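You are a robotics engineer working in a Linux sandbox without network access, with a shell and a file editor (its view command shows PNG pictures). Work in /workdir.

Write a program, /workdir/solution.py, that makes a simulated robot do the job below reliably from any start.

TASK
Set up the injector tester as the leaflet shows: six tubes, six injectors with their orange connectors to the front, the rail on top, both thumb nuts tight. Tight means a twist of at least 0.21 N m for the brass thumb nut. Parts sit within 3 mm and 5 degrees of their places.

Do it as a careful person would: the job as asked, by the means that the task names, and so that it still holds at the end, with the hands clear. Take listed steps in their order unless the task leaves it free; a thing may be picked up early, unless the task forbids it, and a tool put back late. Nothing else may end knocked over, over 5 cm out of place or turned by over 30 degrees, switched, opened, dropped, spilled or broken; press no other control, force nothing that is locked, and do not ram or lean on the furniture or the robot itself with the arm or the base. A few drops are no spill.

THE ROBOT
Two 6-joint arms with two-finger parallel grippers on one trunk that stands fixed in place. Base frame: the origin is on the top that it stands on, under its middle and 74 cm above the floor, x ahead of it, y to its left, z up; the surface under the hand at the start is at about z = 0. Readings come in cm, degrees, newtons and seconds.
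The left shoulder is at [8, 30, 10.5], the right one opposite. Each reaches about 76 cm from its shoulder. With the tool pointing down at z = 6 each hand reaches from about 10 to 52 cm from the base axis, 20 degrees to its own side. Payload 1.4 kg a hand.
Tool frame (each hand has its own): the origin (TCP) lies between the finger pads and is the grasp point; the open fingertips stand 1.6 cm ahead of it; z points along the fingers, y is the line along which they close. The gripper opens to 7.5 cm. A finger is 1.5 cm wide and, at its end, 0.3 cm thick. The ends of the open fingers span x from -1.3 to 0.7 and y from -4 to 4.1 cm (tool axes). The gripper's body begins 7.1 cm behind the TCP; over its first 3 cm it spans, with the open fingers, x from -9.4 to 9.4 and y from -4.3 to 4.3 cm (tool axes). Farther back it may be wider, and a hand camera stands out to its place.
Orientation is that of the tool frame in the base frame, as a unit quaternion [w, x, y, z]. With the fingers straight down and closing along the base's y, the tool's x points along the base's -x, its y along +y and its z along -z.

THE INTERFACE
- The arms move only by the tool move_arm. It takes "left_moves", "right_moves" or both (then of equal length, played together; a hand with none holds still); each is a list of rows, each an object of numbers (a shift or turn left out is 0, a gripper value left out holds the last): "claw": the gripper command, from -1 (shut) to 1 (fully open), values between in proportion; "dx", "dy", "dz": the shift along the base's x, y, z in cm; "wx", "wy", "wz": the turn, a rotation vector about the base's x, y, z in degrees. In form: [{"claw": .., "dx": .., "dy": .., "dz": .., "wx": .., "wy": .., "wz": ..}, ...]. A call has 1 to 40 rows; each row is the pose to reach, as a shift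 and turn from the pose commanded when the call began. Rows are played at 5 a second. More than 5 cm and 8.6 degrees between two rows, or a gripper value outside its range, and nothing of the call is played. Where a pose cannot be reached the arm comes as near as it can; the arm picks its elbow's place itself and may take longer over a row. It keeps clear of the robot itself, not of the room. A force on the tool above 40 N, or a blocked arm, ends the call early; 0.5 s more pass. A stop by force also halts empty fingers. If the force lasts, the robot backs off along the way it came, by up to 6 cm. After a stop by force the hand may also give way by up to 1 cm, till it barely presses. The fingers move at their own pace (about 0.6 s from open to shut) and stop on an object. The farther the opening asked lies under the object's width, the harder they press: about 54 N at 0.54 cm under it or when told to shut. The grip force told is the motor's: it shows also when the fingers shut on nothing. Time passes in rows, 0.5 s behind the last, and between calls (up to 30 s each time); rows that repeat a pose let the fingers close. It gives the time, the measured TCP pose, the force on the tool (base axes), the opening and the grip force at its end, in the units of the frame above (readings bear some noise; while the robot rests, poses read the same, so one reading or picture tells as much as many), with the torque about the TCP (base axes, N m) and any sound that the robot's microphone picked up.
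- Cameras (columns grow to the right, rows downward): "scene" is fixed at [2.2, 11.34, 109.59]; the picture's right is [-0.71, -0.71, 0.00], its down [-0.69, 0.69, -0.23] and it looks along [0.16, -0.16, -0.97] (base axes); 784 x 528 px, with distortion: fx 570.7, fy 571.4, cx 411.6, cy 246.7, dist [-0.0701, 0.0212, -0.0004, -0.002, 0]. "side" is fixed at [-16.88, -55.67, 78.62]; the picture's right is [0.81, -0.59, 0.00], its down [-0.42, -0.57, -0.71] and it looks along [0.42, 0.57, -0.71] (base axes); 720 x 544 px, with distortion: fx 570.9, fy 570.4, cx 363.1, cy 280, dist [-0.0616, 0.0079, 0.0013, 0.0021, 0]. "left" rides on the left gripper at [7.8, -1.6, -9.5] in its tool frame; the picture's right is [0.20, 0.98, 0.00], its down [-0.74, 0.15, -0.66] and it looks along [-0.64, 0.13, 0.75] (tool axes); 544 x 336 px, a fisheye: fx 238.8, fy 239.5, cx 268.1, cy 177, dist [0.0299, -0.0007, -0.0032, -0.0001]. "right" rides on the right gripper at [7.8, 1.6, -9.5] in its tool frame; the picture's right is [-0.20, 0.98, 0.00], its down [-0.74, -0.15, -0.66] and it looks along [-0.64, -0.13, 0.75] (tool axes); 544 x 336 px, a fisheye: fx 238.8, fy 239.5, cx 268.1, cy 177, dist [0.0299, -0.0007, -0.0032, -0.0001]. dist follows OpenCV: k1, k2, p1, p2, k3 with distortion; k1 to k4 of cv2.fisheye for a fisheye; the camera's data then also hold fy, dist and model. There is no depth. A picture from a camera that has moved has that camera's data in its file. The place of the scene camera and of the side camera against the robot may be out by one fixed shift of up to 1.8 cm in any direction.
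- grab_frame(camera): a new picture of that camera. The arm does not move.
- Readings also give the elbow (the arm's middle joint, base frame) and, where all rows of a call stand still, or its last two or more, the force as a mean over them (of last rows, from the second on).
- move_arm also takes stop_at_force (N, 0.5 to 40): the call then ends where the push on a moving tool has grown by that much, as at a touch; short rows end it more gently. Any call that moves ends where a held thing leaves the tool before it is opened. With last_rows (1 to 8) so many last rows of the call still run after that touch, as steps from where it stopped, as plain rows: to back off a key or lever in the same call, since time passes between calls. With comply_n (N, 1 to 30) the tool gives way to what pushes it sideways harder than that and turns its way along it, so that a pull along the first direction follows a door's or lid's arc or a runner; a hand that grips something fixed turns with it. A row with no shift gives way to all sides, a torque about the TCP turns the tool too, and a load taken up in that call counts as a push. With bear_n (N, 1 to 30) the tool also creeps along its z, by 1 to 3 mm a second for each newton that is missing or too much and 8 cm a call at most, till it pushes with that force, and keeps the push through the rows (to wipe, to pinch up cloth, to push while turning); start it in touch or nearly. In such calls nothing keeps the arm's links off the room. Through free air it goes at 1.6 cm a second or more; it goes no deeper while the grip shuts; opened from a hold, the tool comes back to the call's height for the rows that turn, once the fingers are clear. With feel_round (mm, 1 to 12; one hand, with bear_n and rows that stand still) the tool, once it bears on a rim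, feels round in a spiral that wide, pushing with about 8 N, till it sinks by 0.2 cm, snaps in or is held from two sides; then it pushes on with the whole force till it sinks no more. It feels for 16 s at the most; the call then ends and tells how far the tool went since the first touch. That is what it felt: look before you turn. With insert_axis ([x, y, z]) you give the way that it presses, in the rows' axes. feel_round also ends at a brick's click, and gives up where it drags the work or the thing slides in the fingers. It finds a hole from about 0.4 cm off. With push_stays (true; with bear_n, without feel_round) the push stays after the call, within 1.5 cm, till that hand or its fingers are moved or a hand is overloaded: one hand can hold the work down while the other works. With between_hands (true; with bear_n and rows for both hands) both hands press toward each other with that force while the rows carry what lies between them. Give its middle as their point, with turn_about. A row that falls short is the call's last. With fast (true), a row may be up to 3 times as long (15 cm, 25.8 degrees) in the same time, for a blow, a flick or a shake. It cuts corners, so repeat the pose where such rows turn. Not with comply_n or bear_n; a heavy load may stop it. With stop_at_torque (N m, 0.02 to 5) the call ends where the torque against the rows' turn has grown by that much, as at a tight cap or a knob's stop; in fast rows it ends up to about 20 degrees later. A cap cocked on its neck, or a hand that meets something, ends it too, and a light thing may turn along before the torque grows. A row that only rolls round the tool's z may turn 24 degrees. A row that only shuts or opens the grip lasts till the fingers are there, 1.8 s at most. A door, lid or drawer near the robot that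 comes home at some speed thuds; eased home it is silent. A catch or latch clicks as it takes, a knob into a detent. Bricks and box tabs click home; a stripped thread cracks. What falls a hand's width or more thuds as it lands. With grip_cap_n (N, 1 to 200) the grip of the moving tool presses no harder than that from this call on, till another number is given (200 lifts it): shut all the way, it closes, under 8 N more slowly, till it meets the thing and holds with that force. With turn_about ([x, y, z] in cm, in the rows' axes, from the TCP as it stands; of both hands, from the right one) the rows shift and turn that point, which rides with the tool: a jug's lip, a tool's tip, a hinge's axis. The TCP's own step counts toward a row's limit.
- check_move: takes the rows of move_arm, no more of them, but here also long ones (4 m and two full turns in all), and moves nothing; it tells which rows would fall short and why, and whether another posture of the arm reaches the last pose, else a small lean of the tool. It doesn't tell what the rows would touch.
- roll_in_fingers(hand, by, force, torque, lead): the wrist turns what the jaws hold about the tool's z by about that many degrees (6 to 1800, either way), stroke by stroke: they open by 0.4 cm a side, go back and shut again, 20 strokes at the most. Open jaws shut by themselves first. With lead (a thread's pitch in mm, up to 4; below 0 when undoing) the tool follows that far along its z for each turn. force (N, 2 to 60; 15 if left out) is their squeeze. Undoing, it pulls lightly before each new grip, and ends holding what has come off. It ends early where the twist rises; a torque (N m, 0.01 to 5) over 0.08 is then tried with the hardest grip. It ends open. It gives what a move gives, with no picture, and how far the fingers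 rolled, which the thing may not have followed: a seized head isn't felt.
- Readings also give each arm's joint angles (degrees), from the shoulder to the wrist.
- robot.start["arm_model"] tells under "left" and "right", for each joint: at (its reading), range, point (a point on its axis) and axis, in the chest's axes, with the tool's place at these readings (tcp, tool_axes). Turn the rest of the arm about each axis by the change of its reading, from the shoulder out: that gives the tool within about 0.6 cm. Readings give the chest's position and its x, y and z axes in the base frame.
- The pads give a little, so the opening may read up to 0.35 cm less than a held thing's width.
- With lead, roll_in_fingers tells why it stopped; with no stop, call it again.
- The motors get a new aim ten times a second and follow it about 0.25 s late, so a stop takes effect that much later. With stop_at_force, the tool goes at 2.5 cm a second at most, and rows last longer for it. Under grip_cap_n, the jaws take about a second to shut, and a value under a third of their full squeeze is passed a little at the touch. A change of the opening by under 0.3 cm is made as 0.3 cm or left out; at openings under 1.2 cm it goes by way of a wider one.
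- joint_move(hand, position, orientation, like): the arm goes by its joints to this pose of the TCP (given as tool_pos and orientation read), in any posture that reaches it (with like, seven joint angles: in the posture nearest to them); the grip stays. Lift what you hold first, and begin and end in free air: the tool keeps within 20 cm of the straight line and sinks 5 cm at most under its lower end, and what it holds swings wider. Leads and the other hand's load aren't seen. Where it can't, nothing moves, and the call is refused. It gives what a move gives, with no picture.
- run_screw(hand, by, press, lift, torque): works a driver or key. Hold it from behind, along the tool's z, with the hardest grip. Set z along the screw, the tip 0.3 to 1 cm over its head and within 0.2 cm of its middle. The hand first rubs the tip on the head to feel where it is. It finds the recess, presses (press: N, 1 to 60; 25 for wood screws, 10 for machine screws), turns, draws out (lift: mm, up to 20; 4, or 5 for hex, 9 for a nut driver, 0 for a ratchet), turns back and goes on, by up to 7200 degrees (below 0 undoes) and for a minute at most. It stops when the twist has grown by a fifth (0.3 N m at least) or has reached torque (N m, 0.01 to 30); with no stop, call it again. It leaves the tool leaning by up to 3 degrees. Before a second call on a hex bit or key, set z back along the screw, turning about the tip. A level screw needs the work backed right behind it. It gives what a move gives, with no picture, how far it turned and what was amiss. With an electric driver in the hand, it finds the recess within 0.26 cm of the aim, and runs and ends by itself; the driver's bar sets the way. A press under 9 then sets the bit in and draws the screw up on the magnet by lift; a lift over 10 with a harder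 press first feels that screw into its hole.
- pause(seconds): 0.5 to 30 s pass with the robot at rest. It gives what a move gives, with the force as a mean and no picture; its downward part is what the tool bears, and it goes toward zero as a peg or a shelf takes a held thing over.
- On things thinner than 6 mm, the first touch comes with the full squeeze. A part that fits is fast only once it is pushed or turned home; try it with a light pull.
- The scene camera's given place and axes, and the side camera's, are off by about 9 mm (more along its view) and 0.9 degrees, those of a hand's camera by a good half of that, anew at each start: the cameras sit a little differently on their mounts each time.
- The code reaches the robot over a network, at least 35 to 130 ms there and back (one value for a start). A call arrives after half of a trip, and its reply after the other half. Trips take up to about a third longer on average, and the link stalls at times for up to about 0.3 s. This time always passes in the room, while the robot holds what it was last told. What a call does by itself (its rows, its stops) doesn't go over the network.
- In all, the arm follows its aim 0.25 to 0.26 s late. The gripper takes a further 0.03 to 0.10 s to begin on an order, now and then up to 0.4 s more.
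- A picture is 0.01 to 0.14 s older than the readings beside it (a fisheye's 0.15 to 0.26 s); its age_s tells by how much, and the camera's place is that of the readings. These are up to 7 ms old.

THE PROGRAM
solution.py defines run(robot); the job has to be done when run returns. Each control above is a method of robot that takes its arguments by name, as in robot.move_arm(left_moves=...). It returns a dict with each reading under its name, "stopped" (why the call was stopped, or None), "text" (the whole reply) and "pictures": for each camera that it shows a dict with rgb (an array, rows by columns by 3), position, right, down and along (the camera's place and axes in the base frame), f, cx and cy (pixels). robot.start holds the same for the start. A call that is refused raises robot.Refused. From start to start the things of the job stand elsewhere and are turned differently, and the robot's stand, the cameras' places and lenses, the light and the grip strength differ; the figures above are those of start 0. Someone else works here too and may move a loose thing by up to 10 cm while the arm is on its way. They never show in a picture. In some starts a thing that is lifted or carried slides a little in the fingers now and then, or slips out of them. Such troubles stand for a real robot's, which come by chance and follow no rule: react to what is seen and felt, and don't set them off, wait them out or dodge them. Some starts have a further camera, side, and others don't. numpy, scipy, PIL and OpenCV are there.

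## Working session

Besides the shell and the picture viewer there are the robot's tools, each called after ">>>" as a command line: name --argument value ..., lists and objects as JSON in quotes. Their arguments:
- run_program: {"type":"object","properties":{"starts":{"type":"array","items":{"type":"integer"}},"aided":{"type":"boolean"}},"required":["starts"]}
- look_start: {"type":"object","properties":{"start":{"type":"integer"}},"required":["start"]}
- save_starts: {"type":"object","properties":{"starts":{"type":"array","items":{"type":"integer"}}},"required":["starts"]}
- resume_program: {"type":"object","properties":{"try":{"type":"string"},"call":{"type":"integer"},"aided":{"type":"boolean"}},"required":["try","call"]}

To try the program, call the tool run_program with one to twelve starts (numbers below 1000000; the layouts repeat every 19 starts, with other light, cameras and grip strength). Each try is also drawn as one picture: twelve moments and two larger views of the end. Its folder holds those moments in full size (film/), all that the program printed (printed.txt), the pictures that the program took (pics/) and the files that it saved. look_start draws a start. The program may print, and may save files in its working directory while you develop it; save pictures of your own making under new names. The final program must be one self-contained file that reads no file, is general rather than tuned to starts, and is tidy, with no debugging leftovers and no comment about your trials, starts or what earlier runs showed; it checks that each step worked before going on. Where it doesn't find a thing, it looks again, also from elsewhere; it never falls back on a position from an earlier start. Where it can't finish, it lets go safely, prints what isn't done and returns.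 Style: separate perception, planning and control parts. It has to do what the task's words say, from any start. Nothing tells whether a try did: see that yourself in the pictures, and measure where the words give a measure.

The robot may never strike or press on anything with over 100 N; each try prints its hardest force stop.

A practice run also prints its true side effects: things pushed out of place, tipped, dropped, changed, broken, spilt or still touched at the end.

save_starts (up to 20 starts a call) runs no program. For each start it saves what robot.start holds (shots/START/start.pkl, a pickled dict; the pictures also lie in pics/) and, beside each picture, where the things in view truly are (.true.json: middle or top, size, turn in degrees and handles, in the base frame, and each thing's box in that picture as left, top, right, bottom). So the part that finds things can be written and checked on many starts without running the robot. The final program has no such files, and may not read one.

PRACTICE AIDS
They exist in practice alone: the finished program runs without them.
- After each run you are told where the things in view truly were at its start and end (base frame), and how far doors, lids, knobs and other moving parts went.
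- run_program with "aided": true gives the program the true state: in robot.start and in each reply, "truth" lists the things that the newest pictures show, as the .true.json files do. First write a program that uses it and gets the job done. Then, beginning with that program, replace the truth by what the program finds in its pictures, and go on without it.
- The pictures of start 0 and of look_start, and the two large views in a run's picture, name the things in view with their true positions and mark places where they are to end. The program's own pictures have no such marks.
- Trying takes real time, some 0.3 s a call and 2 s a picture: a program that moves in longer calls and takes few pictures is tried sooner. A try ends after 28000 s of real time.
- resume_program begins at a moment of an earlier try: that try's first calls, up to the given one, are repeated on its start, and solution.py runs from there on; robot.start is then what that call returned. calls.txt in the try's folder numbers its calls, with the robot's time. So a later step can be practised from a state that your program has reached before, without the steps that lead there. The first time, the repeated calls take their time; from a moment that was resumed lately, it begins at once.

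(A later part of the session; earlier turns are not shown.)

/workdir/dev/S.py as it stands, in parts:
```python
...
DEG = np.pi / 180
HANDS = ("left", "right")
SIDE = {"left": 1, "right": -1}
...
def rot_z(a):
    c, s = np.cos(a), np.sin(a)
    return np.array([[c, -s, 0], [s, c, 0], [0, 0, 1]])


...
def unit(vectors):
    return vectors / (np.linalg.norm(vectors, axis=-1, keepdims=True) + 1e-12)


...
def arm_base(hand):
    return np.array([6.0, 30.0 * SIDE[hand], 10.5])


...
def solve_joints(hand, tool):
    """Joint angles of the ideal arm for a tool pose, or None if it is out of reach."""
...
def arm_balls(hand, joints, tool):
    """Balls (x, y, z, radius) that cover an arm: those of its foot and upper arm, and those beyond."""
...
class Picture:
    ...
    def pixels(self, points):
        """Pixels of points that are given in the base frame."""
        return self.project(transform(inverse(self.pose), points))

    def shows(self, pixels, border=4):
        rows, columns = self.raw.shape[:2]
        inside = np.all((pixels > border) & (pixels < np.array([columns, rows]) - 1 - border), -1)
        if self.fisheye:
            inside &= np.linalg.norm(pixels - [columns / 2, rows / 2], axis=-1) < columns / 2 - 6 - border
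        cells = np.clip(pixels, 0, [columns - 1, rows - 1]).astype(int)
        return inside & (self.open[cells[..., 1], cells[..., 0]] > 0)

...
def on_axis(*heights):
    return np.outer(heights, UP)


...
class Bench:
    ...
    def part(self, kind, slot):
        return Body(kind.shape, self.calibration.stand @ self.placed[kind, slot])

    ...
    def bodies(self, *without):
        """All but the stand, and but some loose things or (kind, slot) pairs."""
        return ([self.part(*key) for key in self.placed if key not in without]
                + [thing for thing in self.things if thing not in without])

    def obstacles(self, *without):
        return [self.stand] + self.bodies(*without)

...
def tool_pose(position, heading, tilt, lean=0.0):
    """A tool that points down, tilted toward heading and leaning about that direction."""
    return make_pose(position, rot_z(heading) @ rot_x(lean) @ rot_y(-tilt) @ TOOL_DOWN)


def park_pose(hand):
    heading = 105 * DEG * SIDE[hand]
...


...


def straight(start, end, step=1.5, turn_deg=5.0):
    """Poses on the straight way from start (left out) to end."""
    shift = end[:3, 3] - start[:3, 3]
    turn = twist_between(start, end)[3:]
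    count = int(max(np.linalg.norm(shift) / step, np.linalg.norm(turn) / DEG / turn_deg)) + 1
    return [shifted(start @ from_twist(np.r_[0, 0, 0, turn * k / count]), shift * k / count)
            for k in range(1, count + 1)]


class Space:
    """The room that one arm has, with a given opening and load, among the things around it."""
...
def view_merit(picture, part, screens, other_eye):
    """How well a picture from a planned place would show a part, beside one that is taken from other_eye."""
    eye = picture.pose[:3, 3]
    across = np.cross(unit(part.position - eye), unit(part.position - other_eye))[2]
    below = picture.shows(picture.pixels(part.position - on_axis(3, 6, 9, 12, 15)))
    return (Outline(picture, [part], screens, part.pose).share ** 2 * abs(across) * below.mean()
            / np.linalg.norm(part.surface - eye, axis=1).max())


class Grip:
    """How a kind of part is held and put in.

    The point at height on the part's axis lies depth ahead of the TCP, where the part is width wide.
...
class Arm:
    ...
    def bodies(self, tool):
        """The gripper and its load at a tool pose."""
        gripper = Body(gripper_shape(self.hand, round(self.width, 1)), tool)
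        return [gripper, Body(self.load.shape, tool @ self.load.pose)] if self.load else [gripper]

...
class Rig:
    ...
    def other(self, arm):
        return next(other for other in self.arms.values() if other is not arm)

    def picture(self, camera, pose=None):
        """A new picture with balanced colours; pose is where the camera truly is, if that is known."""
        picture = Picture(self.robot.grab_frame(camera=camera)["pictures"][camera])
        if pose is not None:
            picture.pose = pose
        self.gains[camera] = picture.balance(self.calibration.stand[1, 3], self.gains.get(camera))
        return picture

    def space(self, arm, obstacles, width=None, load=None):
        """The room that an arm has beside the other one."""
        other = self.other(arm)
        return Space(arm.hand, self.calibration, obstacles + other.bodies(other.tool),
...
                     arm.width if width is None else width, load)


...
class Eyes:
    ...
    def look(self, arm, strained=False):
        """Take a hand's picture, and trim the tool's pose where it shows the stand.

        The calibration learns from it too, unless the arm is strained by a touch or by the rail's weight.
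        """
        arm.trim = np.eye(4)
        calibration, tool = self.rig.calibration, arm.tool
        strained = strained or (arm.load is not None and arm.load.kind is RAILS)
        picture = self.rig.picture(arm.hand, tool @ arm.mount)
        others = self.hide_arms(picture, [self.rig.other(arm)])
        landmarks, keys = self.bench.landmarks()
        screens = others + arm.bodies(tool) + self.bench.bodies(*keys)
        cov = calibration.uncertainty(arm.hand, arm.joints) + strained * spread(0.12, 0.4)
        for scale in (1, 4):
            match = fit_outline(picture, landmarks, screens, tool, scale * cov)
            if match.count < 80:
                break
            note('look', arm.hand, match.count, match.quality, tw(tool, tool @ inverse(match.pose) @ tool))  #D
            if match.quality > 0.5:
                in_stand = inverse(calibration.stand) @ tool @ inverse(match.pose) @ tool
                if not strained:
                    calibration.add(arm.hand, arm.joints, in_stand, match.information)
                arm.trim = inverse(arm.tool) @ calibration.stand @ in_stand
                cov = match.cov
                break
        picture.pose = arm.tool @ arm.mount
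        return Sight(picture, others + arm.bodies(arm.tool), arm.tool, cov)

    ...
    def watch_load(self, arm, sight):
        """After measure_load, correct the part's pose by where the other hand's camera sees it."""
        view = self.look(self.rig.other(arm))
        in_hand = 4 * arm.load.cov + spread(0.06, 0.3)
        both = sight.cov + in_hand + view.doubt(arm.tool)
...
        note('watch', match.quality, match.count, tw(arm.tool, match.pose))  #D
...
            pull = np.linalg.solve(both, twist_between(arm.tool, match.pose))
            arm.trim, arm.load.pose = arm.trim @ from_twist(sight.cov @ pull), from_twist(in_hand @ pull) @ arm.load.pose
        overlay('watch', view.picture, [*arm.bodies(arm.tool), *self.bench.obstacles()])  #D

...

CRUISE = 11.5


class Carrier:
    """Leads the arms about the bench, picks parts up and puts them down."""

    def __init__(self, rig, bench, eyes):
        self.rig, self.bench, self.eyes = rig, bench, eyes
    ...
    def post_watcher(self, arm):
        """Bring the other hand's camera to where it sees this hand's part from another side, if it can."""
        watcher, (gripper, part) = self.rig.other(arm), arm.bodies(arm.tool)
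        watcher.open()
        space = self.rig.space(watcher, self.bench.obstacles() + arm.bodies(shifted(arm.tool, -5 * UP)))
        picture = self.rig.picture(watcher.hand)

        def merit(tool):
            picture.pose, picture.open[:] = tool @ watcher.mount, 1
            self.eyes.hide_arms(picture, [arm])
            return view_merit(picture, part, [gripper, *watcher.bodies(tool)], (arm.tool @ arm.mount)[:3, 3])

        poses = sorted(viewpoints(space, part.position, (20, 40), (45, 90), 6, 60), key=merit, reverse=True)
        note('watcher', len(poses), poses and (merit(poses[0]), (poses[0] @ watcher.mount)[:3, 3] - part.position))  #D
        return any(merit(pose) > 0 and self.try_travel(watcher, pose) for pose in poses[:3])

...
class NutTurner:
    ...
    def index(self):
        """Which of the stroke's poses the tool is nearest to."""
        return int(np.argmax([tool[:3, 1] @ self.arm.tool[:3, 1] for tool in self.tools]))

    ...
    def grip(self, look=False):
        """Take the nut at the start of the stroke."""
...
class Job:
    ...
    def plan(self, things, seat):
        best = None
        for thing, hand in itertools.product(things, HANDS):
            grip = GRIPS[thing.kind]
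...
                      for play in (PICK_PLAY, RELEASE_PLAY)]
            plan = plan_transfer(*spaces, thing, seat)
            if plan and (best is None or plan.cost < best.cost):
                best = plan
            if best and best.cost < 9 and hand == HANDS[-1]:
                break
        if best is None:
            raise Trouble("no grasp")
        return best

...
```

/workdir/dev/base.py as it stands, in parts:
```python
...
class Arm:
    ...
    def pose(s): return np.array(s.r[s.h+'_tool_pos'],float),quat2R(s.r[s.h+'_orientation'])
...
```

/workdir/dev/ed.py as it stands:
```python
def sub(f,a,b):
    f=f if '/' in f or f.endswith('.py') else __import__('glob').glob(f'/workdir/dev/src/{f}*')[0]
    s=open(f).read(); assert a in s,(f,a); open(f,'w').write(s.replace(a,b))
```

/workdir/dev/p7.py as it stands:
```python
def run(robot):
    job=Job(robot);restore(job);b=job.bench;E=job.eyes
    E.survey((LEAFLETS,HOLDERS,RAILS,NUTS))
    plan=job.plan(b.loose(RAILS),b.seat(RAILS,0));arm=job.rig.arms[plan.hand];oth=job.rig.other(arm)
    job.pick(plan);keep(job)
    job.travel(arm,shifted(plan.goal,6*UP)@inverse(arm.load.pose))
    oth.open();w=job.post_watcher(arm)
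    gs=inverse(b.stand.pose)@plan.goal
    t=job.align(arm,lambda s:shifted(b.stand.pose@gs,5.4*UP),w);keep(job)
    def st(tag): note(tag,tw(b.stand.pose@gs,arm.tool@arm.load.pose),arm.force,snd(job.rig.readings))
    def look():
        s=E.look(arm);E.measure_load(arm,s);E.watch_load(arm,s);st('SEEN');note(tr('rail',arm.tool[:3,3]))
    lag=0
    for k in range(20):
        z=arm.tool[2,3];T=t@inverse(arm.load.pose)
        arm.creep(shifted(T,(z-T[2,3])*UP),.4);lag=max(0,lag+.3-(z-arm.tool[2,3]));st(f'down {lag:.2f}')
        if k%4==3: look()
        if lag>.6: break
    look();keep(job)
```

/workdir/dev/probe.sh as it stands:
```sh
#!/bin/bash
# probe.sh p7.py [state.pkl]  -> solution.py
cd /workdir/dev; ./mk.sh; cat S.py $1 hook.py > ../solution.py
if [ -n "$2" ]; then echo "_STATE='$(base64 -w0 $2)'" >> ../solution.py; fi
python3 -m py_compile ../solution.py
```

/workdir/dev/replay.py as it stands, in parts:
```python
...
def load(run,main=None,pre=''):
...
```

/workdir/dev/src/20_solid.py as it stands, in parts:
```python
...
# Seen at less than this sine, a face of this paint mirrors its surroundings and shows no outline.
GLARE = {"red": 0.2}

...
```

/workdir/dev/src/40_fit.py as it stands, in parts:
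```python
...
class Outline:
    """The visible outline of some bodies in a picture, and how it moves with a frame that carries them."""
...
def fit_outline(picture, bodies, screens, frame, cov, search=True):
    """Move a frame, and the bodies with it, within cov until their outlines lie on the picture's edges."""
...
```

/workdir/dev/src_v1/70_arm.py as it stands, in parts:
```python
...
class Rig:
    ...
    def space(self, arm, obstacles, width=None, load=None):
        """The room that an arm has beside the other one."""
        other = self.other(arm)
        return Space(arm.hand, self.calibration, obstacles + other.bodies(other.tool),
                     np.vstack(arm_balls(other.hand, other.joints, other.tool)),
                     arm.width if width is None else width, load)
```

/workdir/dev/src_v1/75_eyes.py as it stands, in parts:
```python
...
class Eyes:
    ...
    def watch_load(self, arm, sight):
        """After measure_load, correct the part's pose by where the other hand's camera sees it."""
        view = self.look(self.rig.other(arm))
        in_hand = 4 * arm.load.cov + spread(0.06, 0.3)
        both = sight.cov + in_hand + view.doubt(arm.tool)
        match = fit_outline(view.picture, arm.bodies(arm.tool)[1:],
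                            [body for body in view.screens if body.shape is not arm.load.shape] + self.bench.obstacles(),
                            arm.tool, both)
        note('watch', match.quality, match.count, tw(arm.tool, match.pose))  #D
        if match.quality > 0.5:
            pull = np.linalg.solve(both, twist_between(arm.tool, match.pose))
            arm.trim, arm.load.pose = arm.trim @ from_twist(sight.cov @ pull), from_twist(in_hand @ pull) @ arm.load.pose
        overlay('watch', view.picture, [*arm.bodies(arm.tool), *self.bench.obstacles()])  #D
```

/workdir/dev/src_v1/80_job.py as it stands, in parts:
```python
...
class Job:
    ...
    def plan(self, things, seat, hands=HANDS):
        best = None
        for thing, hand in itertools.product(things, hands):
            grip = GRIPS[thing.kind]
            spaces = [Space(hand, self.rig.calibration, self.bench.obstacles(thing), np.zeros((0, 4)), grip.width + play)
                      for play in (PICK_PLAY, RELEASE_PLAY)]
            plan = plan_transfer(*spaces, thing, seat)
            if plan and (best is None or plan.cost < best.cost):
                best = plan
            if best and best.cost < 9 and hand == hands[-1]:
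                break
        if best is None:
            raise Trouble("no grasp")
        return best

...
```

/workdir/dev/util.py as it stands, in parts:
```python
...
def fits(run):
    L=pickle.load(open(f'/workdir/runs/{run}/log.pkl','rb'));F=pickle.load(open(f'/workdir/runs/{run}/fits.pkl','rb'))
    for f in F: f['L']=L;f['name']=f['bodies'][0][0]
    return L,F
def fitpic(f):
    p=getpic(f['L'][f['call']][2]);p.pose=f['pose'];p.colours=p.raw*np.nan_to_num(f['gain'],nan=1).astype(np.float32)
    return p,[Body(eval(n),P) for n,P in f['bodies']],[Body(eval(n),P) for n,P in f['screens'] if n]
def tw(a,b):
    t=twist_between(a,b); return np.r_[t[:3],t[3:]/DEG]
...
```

```bash
cd /workdir/dev; python3 - <<'E'
from ed import sub
sub('20','{"red": 0.3}','{"red": 0.2}')
sub('75','''        match = fit_outline(view.picture, arm.bodies(arm.tool)[1:],
                            [body for body in view.screens if body.shape is not arm.load.shape] + self.bench.obstacles(),
                            arm.tool, both)
''','''        screens = [body for body in view.screens if body.shape is not arm.load.shape] + self.bench.obstacles()
        match = max([fit_outline(view.picture, arm.bodies(arm.tool)[1:], screens, arm.tool, scale * both)
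                     for scale in (0.3, 1, 3)], key=lambda match: match.quality)
''')
sub('75','''        if match.quality > 0.5:
            pull''','''        if match.quality > 0.66:
            pull''')
sub('80','''CRUISE = 11.5


def park_pose(hand):
    heading = 105 * DEG * SIDE[hand]
    return tool_pose(arm_base(hand) + rot_z(heading) @ [24, 0, 14.5], heading, 26 * DEG)
''','''CRUISE = 11.5
''')
sub('60','''def straight(''','''def park_pose(hand):
    heading = 105 * DEG * SIDE[hand]
    return tool_pose(arm_base(hand) + rot_z(heading) @ [31, 0, 14.5], heading, 26 * DEG)


def berth(hand, joints, tool):
    """Balls round an arm that the other one has to keep out of."""
    return np.vstack(arm_balls(hand, joints, tool)) + [0, 0, 0, 2.5]


def straight(''')
sub('70','np.vstack(arm_balls(other.hand, other.joints, other.tool)),','berth(other.hand, other.joints, other.tool),')
sub('80','''            spaces = [Space(hand, self.rig.calibration, self.bench.obstacles(thing), np.zeros((0, 4)), grip.width + play)
''','''            other = HANDS[1 - HANDS.index(hand)]
            balls = berth(other, solve_joints(other, park_pose(other)), park_pose(other))
            spaces = [Space(hand, self.rig.calibration, self.bench.obstacles(thing), balls, grip.width + play)
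''')
E
./probe.sh p0.py; cat > t4.py <<'E'
from util import *
L,F=fits('015_start12')
for f in F:
    if f['name']=='RAIL' and f['call'] in (422,433):
        p,B,Sc=fitpic(f)
        for g in (.3,1,3):
            m=fit_outline(p,B,Sc,f['frame'],f['cov']*g);print(f['call'],round(m.quality,2),m.count,tw(f['frame'],m.pose).round(2))
E
python3 t4.py
```

```text
422 0.44 221 [ 0.16  0.    0.1   0.09 -0.95  0.31]
422 0.61 222 [ 0.32  0.01  0.17  0.25 -1.59  0.5 ]
422 0.63 219 [ 0.37  0.02  0.17  0.58 -1.69  0.47]
433 0.46 238 [ 0.1   0.    0.13  0.2  -0.78  0.26]
433 0.55 251 [ 0.25 -0.02  0.27 -0.09 -1.6   0.56]
433 0.59 255 [ 0.27 -0.05  0.28 -0.45 -1.73  0.72]
```

```bash
cd /workdir/dev; python3 - <<'E'
from ed import sub
sub('62','''    """How well a picture from a planned place would show a part, beside one that is taken from other_eye."""
    eye = picture.pose[:3, 3]
    across = np.cross(unit(part.position - eye), unit(part.position - other_eye))[2]
    below = picture.shows(picture.pixels(part.position - on_axis(3, 6, 9, 12, 15)))
    return (Outline(picture, [part], screens, part.pose).share ** 2 * abs(across) * below.mean()
''','''    """How well a picture from a planned place would show a part, beside one that is taken from other_eye.

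    The stand should show below the part, and the plain bench behind it.
    """
    eye = picture.pose[:3, 3]
    ray = unit(part.position - eye)
    across = np.cross(ray, unit(part.position - other_eye))[2]
    below = picture.shows(picture.pixels(part.position - on_axis(3, 6, 9, 12, 15)))
    plain = 1.0 if ray[2] < -0.72 * abs(ray[0]) else 0.35
    return (Outline(picture, [part], screens, part.pose).share ** 2 * abs(across) * below.mean() * plain
''')
sub('80','(20, 40), (45, 90), 6, 60)','(20, 40), (35, 85), 6, 80)')
E
./probe.sh p0.py
```

```text
(no output)
```

>>> run_program --starts '[0,1,2,3,4,5,6,7,8,9,10,11]' --aided true

```text
start 0: the program ran to its end; ended at 558 s after 276 calls; force stops 0; side effects: injector is still touched; picture: runs/016_start0/film.png
truly, at the start (base frame, cm): measuring tube middle [25.7, 26.5, 5.0], turned 5.0 degrees; fuel injector middle [19.3, -30.2, 4.0], turned -70.0 degrees; measuring tube middle [18.5, 27.0, 5.0], turned -117.0 degrees; fuel injector middle [21.0, -34.9, 4.0], turned -70.0 degrees; measuring tube middle [22.3, 40.7, 5.0], turned -124.0 degrees; fuel injector middle [22.7, -39.6, 4.0], turned -70.0 degrees; measuring tube middle [32.1, 26.5, 5.0], turned -86.0 degrees; fuel injector middle [25.5, -28.0, 4.0], turned -70.0 degrees; measuring tube middle [33.2, 33.7, 5.0], turned 93.0 degrees; fuel injector middle [27.1, -32.7, 4.0], turned -70.0 degrees; measuring tube middle [40.5, 34.3, 5.0], turned -102.0 degrees; fuel injector middle [28.8, -37.4, 4.0], turned -70.0 degrees; red fuel rail middle [46.9, 0.4, 2.1], turned -108.0 degrees; brass thumb nut middle [46.9, 28.0, 1.0], turned 69.0 degrees; brass thumb nut middle [49.8, -22.9, 1.0], turned -113.0 degrees; injector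 holder middle [24.6, -33.7, 1.1], turned -70.0 degrees
truly, at the end (base frame, cm): measuring tube middle [31.5, 6.9, 7.0], turned -65.0 degrees; fuel injector middle [19.3, -30.2, 4.0], turned -70.0 degrees; measuring tube middle [31.5, 11.5, 7.0], turned 145.0 degrees; fuel injector middle [30.8, 11.5, 13.8], turned -89.0 degrees; measuring tube middle [31.5, -11.5, 7.0], turned 166.0 degrees; fuel injector middle [22.4, -37.5, 6.5], turned -68.0 degrees; measuring tube middle [31.6, -6.9, 7.0], turned -96.0 degrees; fuel injector middle [25.5, -28.0, 4.0], turned -70.0 degrees; measuring tube middle [31.5, 2.3, 7.0], turned 73.0 degrees; fuel injector middle [27.1, -32.7, 4.0], turned -70.0 degrees; measuring tube middle [31.5, -2.3, 7.0], turned -141.0 degrees; fuel injector middle [28.8, -37.4, 4.0], turned -70.0 degrees; red fuel rail middle [46.9, 0.4, 2.1], turned -108.0 degrees; brass thumb nut middle [46.9, 28.0, 1.0], turned 69.0 degrees; brass thumb nut middle [49.8, -22.9, 1.0], turned -113.0 degrees; injector holder middle [24.6, -33.7, 1.1], turned -70.0 degrees
, line 1618, in try_travel
    arm.move(way)
    ~~~~~~~~^^^^^
  File "solution.py", line 1399, in move
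    raise Trouble(f"the {self.hand} arm stopped: {stopped}")
<run_path>.Trouble: the right arm stopped: the arm fell short

During handling of the above exception, another exception occurred:

Traceback (most recent call last):
  File "solution.py", line 2077, in run
    try: _run(_Proxy(robot))
         ~~~~^^^^^^^^^^^^^^^
  File "solution.py", line 2011, in run
    Job(robot).work()
    ~~~~~~~~~~~~~~~^^
  File "solution.py", line 2005, in work
    self.recover()
    ~~~~~~~~~~~~^^
  File "solution.py", line 1989, in recover
    assert not arm.load
           ^^^^^^^^^^^^
AssertionError

[276] TROUBLE the right arm stopped: the arm fell short ["right hand out of reach, approached as far as the ar [276] calls 276 real 656.88 in calls 482.09

start 1: the program ran to its end; ended at 630 s after 262 calls; force stops 0; side effects: none; picture: runs/016_start1/film.png
truly, at the start (base frame, cm): measuring tube middle [20.3, 22.6, 5.0], turned -126.0 degrees; fuel injector middle [26.6, -25.2, 4.0], turned -83.0 degrees; measuring tube middle [27.7, 33.5, 5.0], turned -116.0 degrees; fuel injector middle [27.2, -30.2, 4.0], turned -83.0 degrees; measuring tube middle [15.8, 34.4, 5.0], turned 81.0 degrees; fuel injector middle [27.9, -35.2, 4.0], turned -83.0 degrees; measuring tube middle [40.2, 27.4, 5.0], turned 157.0 degrees; fuel injector middle [33.1, -24.4, 4.0], turned -83.0 degrees; measuring tube middle [46.0, 34.2, 5.0], turned -76.0 degrees; fuel injector middle [33.7, -29.4, 4.0], turned -83.0 degrees; measuring tube middle [34.4, 47.6, 5.0], turned -75.0 degrees; fuel injector middle [34.3, -34.3, 4.0], turned -83.0 degrees; red fuel rail middle [45.9, 5.5, 2.1], turned -85.0 degrees; brass thumb nut middle [48.0, 25.8, 1.0], turned -120.0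 degrees; brass thumb nut middle [40.9, -21.4, 1.0], turned -86.0 degrees; injector holder middle [31.0, -29.7, 1.1], turned -83.0 degrees
truly, at the end (base frame, cm): measuring tube middle [31.5, -6.5, 7.0], turned 135.0 degrees; fuel injector middle [26.6, -25.2, 4.0], turned -83.0 degrees; measuring tube middle [31.5, 11.9, 7.0], turned -115.0 degrees; fuel injector middle [27.2, -30.2, 4.0], turned -83.0 degrees; measuring tube middle [31.5, 16.5, 7.0], turned -49.0 degrees; fuel injector middle [27.9, -35.2, 4.0], turned -83.0 degrees; measuring tube middle [31.5, 7.3, 7.0], turned 177.0 degrees; fuel injector middle [33.1, -24.4, 4.0], turned -83.0 degrees; measuring tube middle [31.5, 2.7, 7.0], turned -106.0 degrees; fuel injector middle [33.7, -29.4, 4.0], turned -83.0 degrees; measuring tube middle [31.5, -1.9, 7.0], turned -124.0 degrees; fuel injector middle [34.3, -34.3, 4.0], turned -83.0 degrees; red fuel rail middle [45.9, 5.5, 2.1], turned -85.0 degrees; brass thumb nut middle [48.0, 25.8, 1.0], turned -120.0 degrees; brass thumb nut middle [40.9, -21.4, 1.0], turned -86.0 degrees
[232] TROUBLE the injector is not where it was []
[241] TROUBLE the injector is not where it was []
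[250] TROUBLE the injector is not where it was []
[259] TROUBLE the injector is not where it was [] [262] calls 262 real 716.83 in calls 508.06

start 2: the program ran to its end; ended at 1732 s after 844 calls; force stops 0; side effects: none; picture: runs/016_start2/film.png
truly, at the start (base frame, cm): measuring tube middle [17.1, 20.0, 5.0], turned -70.0 degrees; fuel injector middle [29.1, -30.9, 4.0], turned -102.0 degrees; measuring tube middle [27.0, 24.4, 5.0], turned 79.0 degrees; fuel injector middle [28.1, -35.8, 4.0], turned -102.0 degrees; measuring tube middle [25.7, 34.5, 5.0], turned -88.0 degrees; fuel injector middle [27.1, -40.7, 4.0], turned -102.0 degrees; measuring tube middle [33.5, 19.8, 5.0], turned -32.0 degrees; fuel injector middle [35.5, -32.2, 4.0], turned -102.0 degrees; measuring tube middle [46.3, 20.5, 5.0], turned -66.0 degrees; fuel injector middle [34.5, -37.1, 4.0], turned -102.0 degrees; measuring tube middle [42.5, 31.3, 5.0], turned -120.0 degrees; fuel injector middle [33.5, -42.0, 4.0], turned -102.0 degrees; red fuel rail middle [46.8, -6.1, 2.1], turned -104.0 degrees; brass thumb nut middle [45.2, 14.5, 1.0], turned -102.0 degrees; brass thumb nut middle [46.0, -28.0, 1.0], turned -112.0 degrees; injector holder middle [31.8, -36.6, 1.1], turned -102.0 degrees
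truly, at the end (base frame, cm): measuring tube middle [31.5, 6.5, 7.0], turned -38.0 degrees; fuel injector middle [30.8, -11.9, 13.8], turned -90.0 degrees; measuring tube middle [31.5, 1.9, 7.0], turned 79.0 degrees; fuel injector middle [30.8, 1.9, 13.8], turned -90.0 degrees; measuring tube middle [31.5, -16.5, 7.0], turned -126.0 degrees; fuel injector middle [30.8, 6.5, 13.8], turned -90.0 degrees; measuring tube middle [31.5, -11.9, 7.0], turned -32.0 degrees; fuel injector middle [30.8, -16.5, 13.8], turned -93.0 degrees; measuring tube middle [31.5, -7.3, 7.0], turned -79.0 degrees; fuel injector middle [30.7, -7.3, 13.8], turned -91.0 degrees; measuring tube middle [31.5, -2.7, 7.0], turned -130.0 degrees; fuel injector middle [30.8, -2.7, 13.8], turned -90.0 degrees; red fuel rail middle [31.5, -5.0, 18.1], turned -90.0 degrees; brass thumb nut middle [31.5, 10.2, 19.6], turned 66.0 degrees; brass thumb nut middle [31.5, -20.2, 19.5], turned -12.0 degrees
  return _methods._mean(a, axis=axis, dtype=dtype,
  ret = ret.dtype.type(ret / rcount)
[754] TROUBLE the nut does not get tight []
[775] TROUBLE the nut is not on its stud [] [844] calls 844 real 1867.04 in calls 1590.65

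start 3: the program ran to its end; ended at 602 s after 287 calls; force stops 0; side effects: none; picture: runs/016_start3/film.png
truly, at the start (base frame, cm): measuring tube middle [24.3, 28.7, 5.0], turned -56.0 degrees; fuel injector middle [15.1, -16.1, 4.0], turned -75.0 degrees; measuring tube middle [28.6, 35.4, 5.0], turned -104.0 degrees; fuel injector middle [16.3, -21.0, 4.0], turned -75.0 degrees; measuring tube middle [17.0, 42.8, 5.0], turned -31.0 degrees; fuel injector middle [17.6, -25.8, 4.0], turned -75.0 degrees; measuring tube middle [40.8, 34.3, 5.0], turned -87.0 degrees; fuel injector middle [21.4, -14.5, 4.0], turned -75.0 degrees; measuring tube middle [49.0, 34.3, 5.0], turned -66.0 degrees; fuel injector middle [22.6, -19.3, 4.0], turned -75.0 degrees; measuring tube middle [38.7, 41.6, 5.0], turned 8.0 degrees; fuel injector middle [23.9, -24.2, 4.0], turned -75.0 degrees; red fuel rail middle [44.1, 8.9, 2.1], turned -105.0 degrees; brass thumb nut middle [47.9, 28.9, 1.0], turned -90.0 degrees; brass thumb nut middle [33.2, -19.5, 1.0], turned -66.0 degrees; injector holder middle [20.0, -20.0, 1.1], turned -75.0 degrees
truly, at the end (base frame, cm): measuring tube middle [31.5, -6.5, 7.0], turned 165.0 degrees; fuel injector middle [30.7, -6.5, 13.8], turned -90.0 degrees; measuring tube middle [31.5, 11.9, 7.0], turned -124.0 degrees; fuel injector middle [16.3, -21.0, 4.0], turned -75.0 degrees; measuring tube middle [31.5, 16.5, 7.0], turned -162.0 degrees; fuel injector middle [17.6, -25.8, 4.0], turned -75.0 degrees; measuring tube middle [31.5, 7.3, 7.0], turned -107.0 degrees; fuel injector middle [30.7, 16.5, 13.8], turned -90.0 degrees; measuring tube middle [31.5, 2.7, 7.0], turned -106.0 degrees; fuel injector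 middle [22.6, -19.3, 4.0], turned -75.0 degrees; measuring tube middle [31.5, -1.9, 7.0], turned -38.0 degrees; fuel injector middle [23.9, -24.2, 4.0], turned -75.0 degrees; red fuel rail middle [44.1, 8.9, 2.1], turned -105.0 degrees; brass thumb nut middle [47.9, 28.9, 1.0], turned -90.0 degrees; brass thumb nut middle [33.2, -19.5, 1.0], turned -66.0 degrees
[281] TROUBLE no grasp []
[284] TROUBLE no grasp []
[285] TROUBLE no grasp []
[286] TROUBLE no grasp [] [287] calls 287 real 750.00 in calls 524.12

start 4: the program ran to its end; ended at 788 s after 399 calls; force stops 0; side effects: none; picture: runs/016_start4/film.png
truly, at the start (base frame, cm): measuring tube middle [17.6, 17.1, 5.0], turned 145.0 degrees; fuel injector middle [23.6, -30.3, 4.0], turned -82.0 degrees; measuring tube middle [20.0, 27.1, 5.0], turned -125.0 degrees; fuel injector middle [24.3, -35.2, 4.0], turned -82.0 degrees; measuring tube middle [27.5, 26.3, 5.0], turned -106.0 degrees; fuel injector middle [25.0, -40.2, 4.0], turned -82.0 degrees; measuring tube middle [43.6, 20.2, 5.0], turned -104.0 degrees; fuel injector middle [30.0, -29.4, 4.0], turned -82.0 degrees; measuring tube middle [34.4, 28.3, 5.0], turned -94.0 degrees; fuel injector middle [30.7, -34.3, 4.0], turned -82.0 degrees; measuring tube middle [25.5, 20.6, 5.0], turned -93.0 degrees; fuel injector middle [31.4, -39.3, 4.0], turned -82.0 degrees; red fuel rail middle [47.0, -3.7, 2.1], turned 105.0 degrees; brass thumb nut middle [50.2, 18.8, 1.0], turned 39.0 degrees; brass thumb nut middle [46.9, -24.7, 1.0], turned -88.0 degrees; injector holder middle [28.0, -34.7, 1.1], turned -82.0 degrees
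truly, at the end (base frame, cm): measuring tube middle [31.5, 6.5, 7.0], turned -153.0 degrees; fuel injector middle [23.6, -30.3, 4.0], turned -82.0 degrees; measuring tube middle [31.6, -16.5, 7.0], turned 125.0 degrees; fuel injector middle [30.8, 1.9, 13.8], turned -90.0 degrees; measuring tube middle [31.5, -11.9, 7.0], turned -117.0 degrees; fuel injector middle [30.8, 6.5, 13.8], turned -90.0 degrees; measuring tube middle [31.5, -7.3, 7.0], turned -123.0 degrees; fuel injector middle [30.7, -11.9, 13.8], turned -90.0 degrees; measuring tube middle [31.5, -2.7, 7.0], turned -93.0 degrees; fuel injector middle [30.7, -2.7, 13.8], turned -90.0 degrees; measuring tube middle [31.5, 1.9, 7.0], turned -83.0 degrees; fuel injector middle [30.8, -16.5, 13.8], turned -90.0 degrees; red fuel rail middle [47.0, -3.7, 2.1], turned 105.0 degrees; brass thumb nut middle [50.2, 18.8, 1.0], turned 39.0 degrees; brass thumb nut middle [46.9, -24.7, 1.0], turned -88.0 degrees
[393] TROUBLE no grasp []
[396] TROUBLE no grasp []
[397] TROUBLE no grasp []
[398] TROUBLE no grasp [] [399] calls 399 real 955.83 in calls 692.48

start 5: the program ran to its end; ended at 468 s after 144 calls; force stops 0; side effects: none; picture: runs/016_start5/film.png
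truly, at the start (base frame, cm): measuring tube middle [17.7, 21.0, 5.0], turned -118.0 degrees; fuel injector middle [18.2, -35.9, 4.0], turned -55.0 degrees; measuring tube middle [23.0, 14.9, 5.0], turned -97.0 degrees; fuel injector middle [21.0, -40.0, 4.0], turned -55.0 degrees; measuring tube middle [15.3, 30.8, 5.0], turned -93.0 degrees; fuel injector middle [23.9, -44.2, 4.0], turned -55.0 degrees; measuring tube middle [42.1, 21.1, 5.0], turned -119.0 degrees; fuel injector middle [23.6, -32.2, 4.0], turned -55.0 degrees; measuring tube middle [26.4, 21.7, 5.0], turned -74.0 degrees; fuel injector middle [26.4, -36.3, 4.0], turned -55.0 degrees; measuring tube middle [35.6, 25.8, 5.0], turned -125.0 degrees; fuel injector middle [29.2, -40.5, 4.0], turned -55.0 degrees; red fuel rail middle [44.8, 0.6, 2.1], turned -97.0 degrees; brass thumb nut middle [51.5, 25.6, 1.0], turned 0.0 degrees; brass thumb nut middle [38.5, -30.4, 1.0], turned -82.0 degrees; injector holder middle [24.1, -37.9, 1.1], turned -55.0 degrees
truly, at the end (base frame, cm): measuring tube middle [31.5, -16.5, 7.0], turned 162.0 degrees; fuel injector middle [18.2, -35.9, 4.0], turned -55.0 degrees; measuring tube middle [10.8, 8.7, 1.5], turned -11.0 degrees; fuel injector middle [21.0, -40.0, 4.0], turned -55.0 degrees; measuring tube middle [31.5, 6.5, 7.0], turned 156.0 degrees; fuel injector middle [23.9, -44.2, 4.0], turned -55.0 degrees; measuring tube middle [42.1, 21.1, 5.0], turned -119.0 degrees; fuel injector middle [23.6, -32.2, 4.0], turned -55.0 degrees; measuring tube middle [26.4, 21.7, 5.0], turned -74.0 degrees; fuel injector middle [26.4, -36.3, 4.0], turned -55.0 degrees; measuring tube middle [35.6, 25.8, 5.0], turned -125.0 degrees; fuel injector middle [29.2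, -40.5, 4.0], turned -55.0 degrees; red fuel rail middle [44.8, 0.6, 2.1], turned -97.0 degrees; brass thumb nut middle [51.5, 25.6, 1.0], turned 0.0 degrees; brass thumb nut middle [38.5, -30.4, 1.0], turned -82.0 degrees; injector holder middle [24.1, -37.9, 1.1], turned -55.0 degrees
[114] TROUBLE the left arm stopped: stopped in row 4 (left hand): the held thing left the tool; the commanded 
[122] TROUBLE the tube is not where it was []
[131] TROUBLE the tube is not where it was []
[140] TROUBLE the tube is not where it was [] [144] calls 144 real 556.38 in calls 345.77

start 6: the program ran to its end; ended at 753 s after 370 calls; force stops 0; side effects: none; picture: runs/016_start6/film.png
truly, at the start (base frame, cm): measuring tube middle [24.1, 28.8, 5.0], turned -90.0 degrees; fuel injector middle [24.2, -22.0, 4.0], turned -88.0 degrees; measuring tube middle [21.6, 34.0, 5.0], turned -72.0 degrees; fuel injector middle [24.3, -27.0, 4.0], turned -88.0 degrees; measuring tube middle [28.9, 46.6, 5.0], turned -107.0 degrees; fuel injector middle [24.5, -32.0, 4.0], turned -88.0 degrees; measuring tube middle [40.0, 30.4, 5.0], turned -121.0 degrees; fuel injector middle [30.7, -21.8, 4.0], turned -88.0 degrees; measuring tube middle [47.5, 38.3, 5.0], turned -171.0 degrees; fuel injector middle [30.8, -26.8, 4.0], turned -88.0 degrees; measuring tube middle [34.1, 36.6, 5.0], turned -79.0 degrees; fuel injector middle [31.0, -31.8, 4.0], turned -88.0 degrees; red fuel rail middle [44.7, 9.0, 2.1], turned -98.0 degrees; brass thumb nut middle [47.2, 29.9, 1.0], turned 85.0 degrees; brass thumb nut middle [40.5, -20.9, 1.0], turned -77.0 degrees; injector holder middle [28.1, -26.9, 1.1], turned -88.0 degrees
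truly, at the end (base frame, cm): measuring tube middle [31.5, -6.5, 7.0], turned -120.0 degrees; fuel injector middle [30.7, -1.9, 13.8], turned -90.0 degrees; measuring tube middle [31.5, 16.5, 7.0], turned 139.0 degrees; fuel injector middle [24.3, -27.0, 4.0], turned -88.0 degrees; measuring tube middle [31.5, 11.9, 7.0], turned -136.0 degrees; fuel injector middle [24.5, -32.0, 4.0], turned -88.0 degrees; measuring tube middle [31.5, 7.3, 7.0], turned -120.0 degrees; fuel injector middle [30.7, 16.5, 13.8], turned -90.0 degrees; measuring tube middle [31.5, 2.7, 7.0], turned 149.0 degrees; fuel injector middle [30.8, -6.5, 13.8], turned -90.0 degrees; measuring tube middle [31.5, -1.9, 7.0], turned -109.0 degrees; fuel injector middle [30.8, 11.9, 13.8], turned -90.0 degrees; red fuel rail middle [44.7, 9.0, 2.1], turned -98.0 degrees; brass thumb nut middle [47.2, 29.9, 1.0], turned 85.0 degrees; brass thumb nut middle [40.5, -20.9, 1.0], turned -77.0 degrees
[364] TROUBLE no grasp []
[367] TROUBLE no grasp []
[368] TROUBLE no grasp []
[369] TROUBLE no grasp [] [370] calls 370 real 921.54 in calls 660.73

start 7: the program ran to its end; ended at 1293 s after 606 calls; force stops 0; side effects: none; picture: runs/016_start7/film.png
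truly, at the start (base frame, cm): measuring tube middle [20.7, 20.0, 5.0], turned -90.0 degrees; fuel injector middle [25.8, -22.0, 4.0], turned -121.0 degrees; measuring tube middle [20.6, 25.9, 5.0], turned -116.0 degrees; fuel injector middle [23.2, -26.3, 4.0], turned -121.0 degrees; measuring tube middle [21.5, 35.3, 5.0], turned -78.0 degrees; fuel injector middle [20.6, -30.6, 4.0], turned -121.0 degrees; measuring tube middle [27.5, 32.0, 5.0], turned -98.0 degrees; fuel injector middle [31.3, -25.4, 4.0], turned -121.0 degrees; measuring tube middle [30.4, 39.2, 5.0], turned -76.0 degrees; fuel injector middle [28.8, -29.7, 4.0], turned -121.0 degrees; measuring tube middle [23.3, 44.6, 5.0], turned -107.0 degrees; fuel injector middle [26.2, -33.9, 4.0], turned -121.0 degrees; red fuel rail middle [45.8, 11.5, 2.1], turned -89.0 degrees; brass thumb nut middle [41.5, 36.2, 1.0], turned -132.0 degrees; brass thumb nut middle [42.4, -24.8, 1.0], turned -58.0 degrees; injector holder middle [26.4, -28.3, 1.1], turned -121.0 degrees
truly, at the end (base frame, cm): measuring tube middle [31.5, -6.5, 7.0], turned 161.0 degrees; fuel injector middle [30.7, 16.5, 13.8], turned -89.0 degrees; measuring tube middle [31.5, 16.5, 7.0], turned -105.0 degrees; fuel injector middle [30.7, 7.3, 13.8], turned -89.0 degrees; measuring tube middle [31.5, 11.9, 7.0], turned -127.0 degrees; fuel injector middle [30.7, -1.9, 13.8], turned -90.0 degrees; measuring tube middle [31.5, 7.3, 7.0], turned -109.0 degrees; fuel injector middle [30.8, -6.5, 13.8], turned -90.0 degrees; measuring tube middle [31.5, 2.7, 7.0], turned -115.0 degrees; fuel injector middle [30.7, 11.9, 13.8], turned -91.0 degrees; measuring tube middle [31.5, -1.9, 7.0], turned -169.0 degrees; fuel injector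 middle [30.7, 2.7, 13.8], turned -90.0 degrees; red fuel rail middle [31.5, 5.0, 18.0], turned -90.0 degrees; brass thumb nut middle [31.5, 20.2, 19.6], turned -159.0 degrees; brass thumb nut middle [40.8, -18.5, 1.0], turned -61.0 degrees
[280] TROUBLE the injector is not where it was []
[291] TROUBLE the injector is not where it was []
[333] TROUBLE the injector is not where it was []
[493] NOT SEATED
[603] TROUBLE the thumb nut is not where it was [] [606] calls 606 real 1388.16 in calls 1071.27

start 8: the program ran to its end; ended at 793 s after 401 calls; force stops 0; side effects: none; picture: runs/016_start8/film.png
truly, at the start (base frame, cm): measuring tube middle [19.8, 17.1, 5.0], turned -62.0 degrees; fuel injector middle [22.0, -30.0, 4.0], turned -99.0 degrees; measuring tube middle [26.1, 22.0, 5.0], turned -141.0 degrees; fuel injector middle [21.2, -34.9, 4.0], turned -99.0 degrees; measuring tube middle [24.3, 30.7, 5.0], turned -103.0 degrees; fuel injector middle [20.5, -39.9, 4.0], turned -99.0 degrees; measuring tube middle [33.0, 19.7, 5.0], turned -91.0 degrees; fuel injector middle [28.4, -31.0, 4.0], turned -99.0 degrees; measuring tube middle [32.6, 26.2, 5.0], turned -110.0 degrees; fuel injector middle [27.7, -35.9, 4.0], turned -99.0 degrees; measuring tube middle [46.3, 34.1, 5.0], turned -86.0 degrees; fuel injector middle [26.9, -40.8, 4.0], turned -99.0 degrees; red fuel rail middle [43.9, -3.6, 2.1], turned 99.0 degrees; brass thumb nut middle [42.1, 23.2, 1.0], turned -53.0 degrees; brass thumb nut middle [46.3, -28.2, 1.0], turned -179.0 degrees; injector holder middle [25.0, -35.5, 1.1], turned -99.0 degrees
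truly, at the end (base frame, cm): measuring tube middle [31.5, 6.5, 7.0], turned -81.0 degrees; fuel injector middle [30.8, -11.9, 13.8], turned -90.0 degrees; measuring tube middle [31.5, 1.9, 7.0], turned -140.0 degrees; fuel injector middle [21.2, -34.9, 4.0], turned -99.0 degrees; measuring tube middle [31.5, -16.5, 7.0], turned -131.0 degrees; fuel injector middle [30.8, 1.9, 13.8], turned -90.0 degrees; measuring tube middle [31.5, -2.7, 7.0], turned -130.0 degrees; fuel injector middle [30.7, -16.5, 13.8], turned -90.0 degrees; measuring tube middle [31.5, -11.9, 7.0], turned -109.0 degrees; fuel injector middle [30.7, -2.7, 13.8], turned -90.0 degrees; measuring tube middle [31.5, -7.3, 7.0], turned -126.0 degrees; fuel injector middle [30.7, 6.5, 13.8], turned -90.0 degrees; red fuel rail middle [43.9, -3.6, 2.1], turned 99.0 degrees; brass thumb nut middle [42.1, 23.2, 1.0], turned -53.0 degrees; brass thumb nut middle [46.3, -28.2, 1.0], turned -179.0 degrees; injector holder middle [25.0, -35.5, 1.1], turned -99.0 degrees
[395] TROUBLE no grasp []
[398] TROUBLE no grasp []
[399] TROUBLE no grasp []
[400] TROUBLE no grasp [] [401] calls 401 real 937.92 in calls 686.44

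start 9: the program ran to its end; ended at 1439 s after 749 calls; force stops 0; side effects: none; picture: runs/016_start9/film.png
truly, at the start (base frame, cm): measuring tube middle [23.6, 47.7, 5.0], turned 67.0 degrees; fuel injector middle [19.7, -4.9, 4.0], turned -93.0 degrees; measuring tube middle [17.3, 57.4, 5.0], turned -103.0 degrees; fuel injector middle [19.4, -9.9, 4.0], turned -93.0 degrees; measuring tube middle [25.4, 57.7, 5.0], turned -148.0 degrees; fuel injector middle [19.1, -14.9, 4.0], turned -93.0 degrees; measuring tube middle [33.1, 49.9, 5.0], turned -101.0 degrees; fuel injector middle [26.2, -5.3, 4.0], turned -93.0 degrees; measuring tube middle [42.9, 56.5, 5.0], turned -1.0 degrees; fuel injector middle [25.9, -10.3, 4.0], turned -93.0 degrees; measuring tube middle [37.1, 65.2, 5.0], turned -85.0 degrees; fuel injector middle [25.6, -15.2, 4.0], turned -93.0 degrees; red fuel rail middle [46.8, 20.9, 2.1], turned -108.0 degrees; brass thumb nut middle [42.2, 51.4, 1.0], turned -125.0 degrees; brass thumb nut middle [40.2, -2.5, 1.0], turned -78.0 degrees; injector holder middle [23.2, -10.1, 1.1], turned -93.0 degrees
truly, at the end (base frame, cm): measuring tube middle [31.5, 13.5, 7.0], turned 138.0 degrees; fuel injector middle [30.8, 31.9, 13.8], turned -89.0 degrees; measuring tube middle [31.5, 36.5, 7.0], turned 169.0 degrees; fuel injector middle [30.7, 13.5, 13.8], turned -89.0 degrees; measuring tube middle [31.5, 31.9, 7.0], turned 162.0 degrees; fuel injector middle [30.7, 36.5, 13.8], turned -89.0 degrees; measuring tube middle [31.5, 18.1, 7.0], turned -161.0 degrees; fuel injector middle [30.8, 22.7, 13.8], turned -92.0 degrees; measuring tube middle [31.5, 22.7, 7.0], turned -61.0 degrees; fuel injector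 middle [30.8, 27.3, 13.8], turned -90.0 degrees; measuring tube middle [31.5, 27.3, 7.0], turned -175.0 degrees; fuel injector middle [30.7, 18.1, 13.8], turned -90.0 degrees; red fuel rail middle [31.5, 25.0, 18.0], turned -90.0 degrees; brass thumb nut middle [31.5, 40.2, 19.5], turned -70.0 degrees; brass thumb nut middle [31.5, 9.8, 19.5], turned 34.0 degrees
 [749] calls 749 real 1714.71 in calls 1434.64

start 10: the program ran to its end; ended at 1263 s after 597 calls; force stops 0; side effects: none; picture: runs/016_start10/film.png
truly, at the start (base frame, cm): measuring tube middle [20.9, 16.3, 5.0], turned -99.0 degrees; fuel injector middle [22.6, -36.0, 4.0], turned -76.0 degrees; measuring tube middle [25.8, 25.0, 5.0], turned 85.0 degrees; fuel injector middle [23.8, -40.9, 4.0], turned -76.0 degrees; measuring tube middle [28.1, 31.9, 5.0], turned -77.0 degrees; fuel injector middle [25.0, -45.7, 4.0], turned -76.0 degrees; measuring tube middle [31.8, 20.2, 5.0], turned -107.0 degrees; fuel injector middle [28.9, -34.4, 4.0], turned -76.0 degrees; measuring tube middle [47.7, 25.7, 5.0], turned -88.0 degrees; fuel injector middle [30.1, -39.3, 4.0], turned -76.0 degrees; measuring tube middle [34.0, 33.7, 5.0], turned -64.0 degrees; fuel injector middle [31.3, -44.1, 4.0], turned -76.0 degrees; red fuel rail middle [48.7, 2.5, 2.1], turned -101.0 degrees; brass thumb nut middle [57.3, 19.7, 1.0], turned -58.0 degrees; brass thumb nut middle [50.1, -30.8, 1.0], turned -91.0 degrees; injector holder middle [27.5, -40.0, 1.1], turned -76.0 degrees
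truly, at the end (base frame, cm): measuring tube middle [31.5, 6.5, 7.0], turned -31.0 degrees; fuel injector middle [30.8, 6.5, 13.8], turned -90.0 degrees; measuring tube middle [31.5, -16.5, 7.0], turned 77.0 degrees; fuel injector middle [30.7, -16.5, 13.8], turned -90.0 degrees; measuring tube middle [31.5, 1.9, 7.0], turned -138.0 degrees; fuel injector middle [30.7, 1.9, 13.8], turned -90.0 degrees; measuring tube middle [31.5, -11.9, 7.0], turned -98.0 degrees; fuel injector middle [30.8, -11.9, 13.8], turned -90.0 degrees; measuring tube middle [31.5, -7.3, 7.0], turned -109.0 degrees; fuel injector middle [30.7, -2.7, 13.8], turned -90.0 degrees; measuring tube middle [31.5, -2.7, 7.0], turned -74.0 degrees; fuel injector middle [30.7, -7.3, 13.8], turned -90.0 degrees; red fuel rail middle [31.5, -5.0, 18.0], turned -90.0 degrees; brass thumb nut middle [51.0, 16.4, 1.0], turned -64.0 degrees; brass thumb nut middle [31.5, 10.2, 19.6], turned -78.0 degrees; injector holder middle [27.5, -40.0, 1.1], turned -76.0 degrees
[476] TROUBLE the left arm stopped: stopped in row 8 (left hand): the held thing left the tool; the commanded 
[592] TROUBLE no grasp []
[595] TROUBLE no grasp []
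[596] TROUBLE no grasp [] [597] calls 597 real 1395.65 in calls 1115.50

start 11: the program ran to its end; ended at 899 s after 413 calls; force stops 0; side effects: none; picture: runs/016_start11/film.png
truly, at the start (base frame, cm): measuring tube middle [39.6, 15.1, 5.0], turned -69.0 degrees; fuel injector middle [17.7, -33.8, 4.0], turned -86.0 degrees; measuring tube middle [21.0, 15.6, 5.0], turned -14.0 degrees; fuel injector middle [18.0, -38.8, 4.0], turned -86.0 degrees; measuring tube middle [26.9, 26.8, 5.0], turned -65.0 degrees; fuel injector middle [18.4, -43.8, 4.0], turned -86.0 degrees; measuring tube middle [45.2, 15.2, 5.0], turned -73.0 degrees; fuel injector middle [24.2, -33.3, 4.0], turned -86.0 degrees; measuring tube middle [37.0, 22.0, 5.0], turned -53.0 degrees; fuel injector middle [24.5, -38.3, 4.0], turned -86.0 degrees; measuring tube middle [25.7, 38.1, 5.0], turned -122.0 degrees; fuel injector middle [24.8, -43.3, 4.0], turned -86.0 degrees; red fuel rail middle [46.4, -8.0, 2.1], turned 71.0 degrees; brass thumb nut middle [47.1, 21.8, 1.0], turned 68.0 degrees; brass thumb nut middle [33.3, -30.4, 1.0], turned -67.0 degrees; injector holder middle [21.8, -38.5, 1.1], turned -86.0 degrees
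truly, at the end (base frame, cm): measuring tube middle [31.5, -2.7, 7.0], turned -130.0 degrees; fuel injector middle [17.7, -33.8, 4.0], turned -86.0 degrees; measuring tube middle [31.5, 6.5, 7.0], turned 56.0 degrees; fuel injector middle [30.7, 1.9, 13.8], turned -91.0 degrees; measuring tube middle [31.5, 1.9, 7.0], turned -64.0 degrees; fuel injector middle [30.8, 6.5, 13.8], turned -90.0 degrees; measuring tube middle [31.5, -7.3, 7.0], turned -92.0 degrees; fuel injector middle [30.7, -11.9, 13.8], turned -90.0 degrees; measuring tube middle [31.5, -11.9, 7.0], turned -53.0 degrees; fuel injector middle [30.8, -2.7, 13.8], turned -92.0 degrees; measuring tube middle [31.5, -16.5, 7.0], turned -163.0 degrees; fuel injector middle [30.7, -16.4, 13.8], turned -96.0 degrees; red fuel rail middle [46.4, -8.0, 2.1], turned 71.0 degrees; brass thumb nut middle [47.1, 21.8, 1.0], turned 68.0 degrees; brass thumb nut middle [33.3, -30.4, 1.0], turned -67.0 degrees; injector holder middle [21.9, -38.5, 1.1], turned -86.0 degrees
[293] NOT SEATED
[384] TROUBLE no grasp []
[392] TROUBLE the right arm stopped: the arm fell short ["right hand out of reach, approached as far as the ar
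[401] TROUBLE the right arm stopped: the arm fell short ["right hand out of reach, approached as far as the ar
[410] TROUBLE the right arm stopped: the arm fell short ["right hand out of reach, approached as far as the ar [413] calls 413 real 1014.85 in calls 751.07
```

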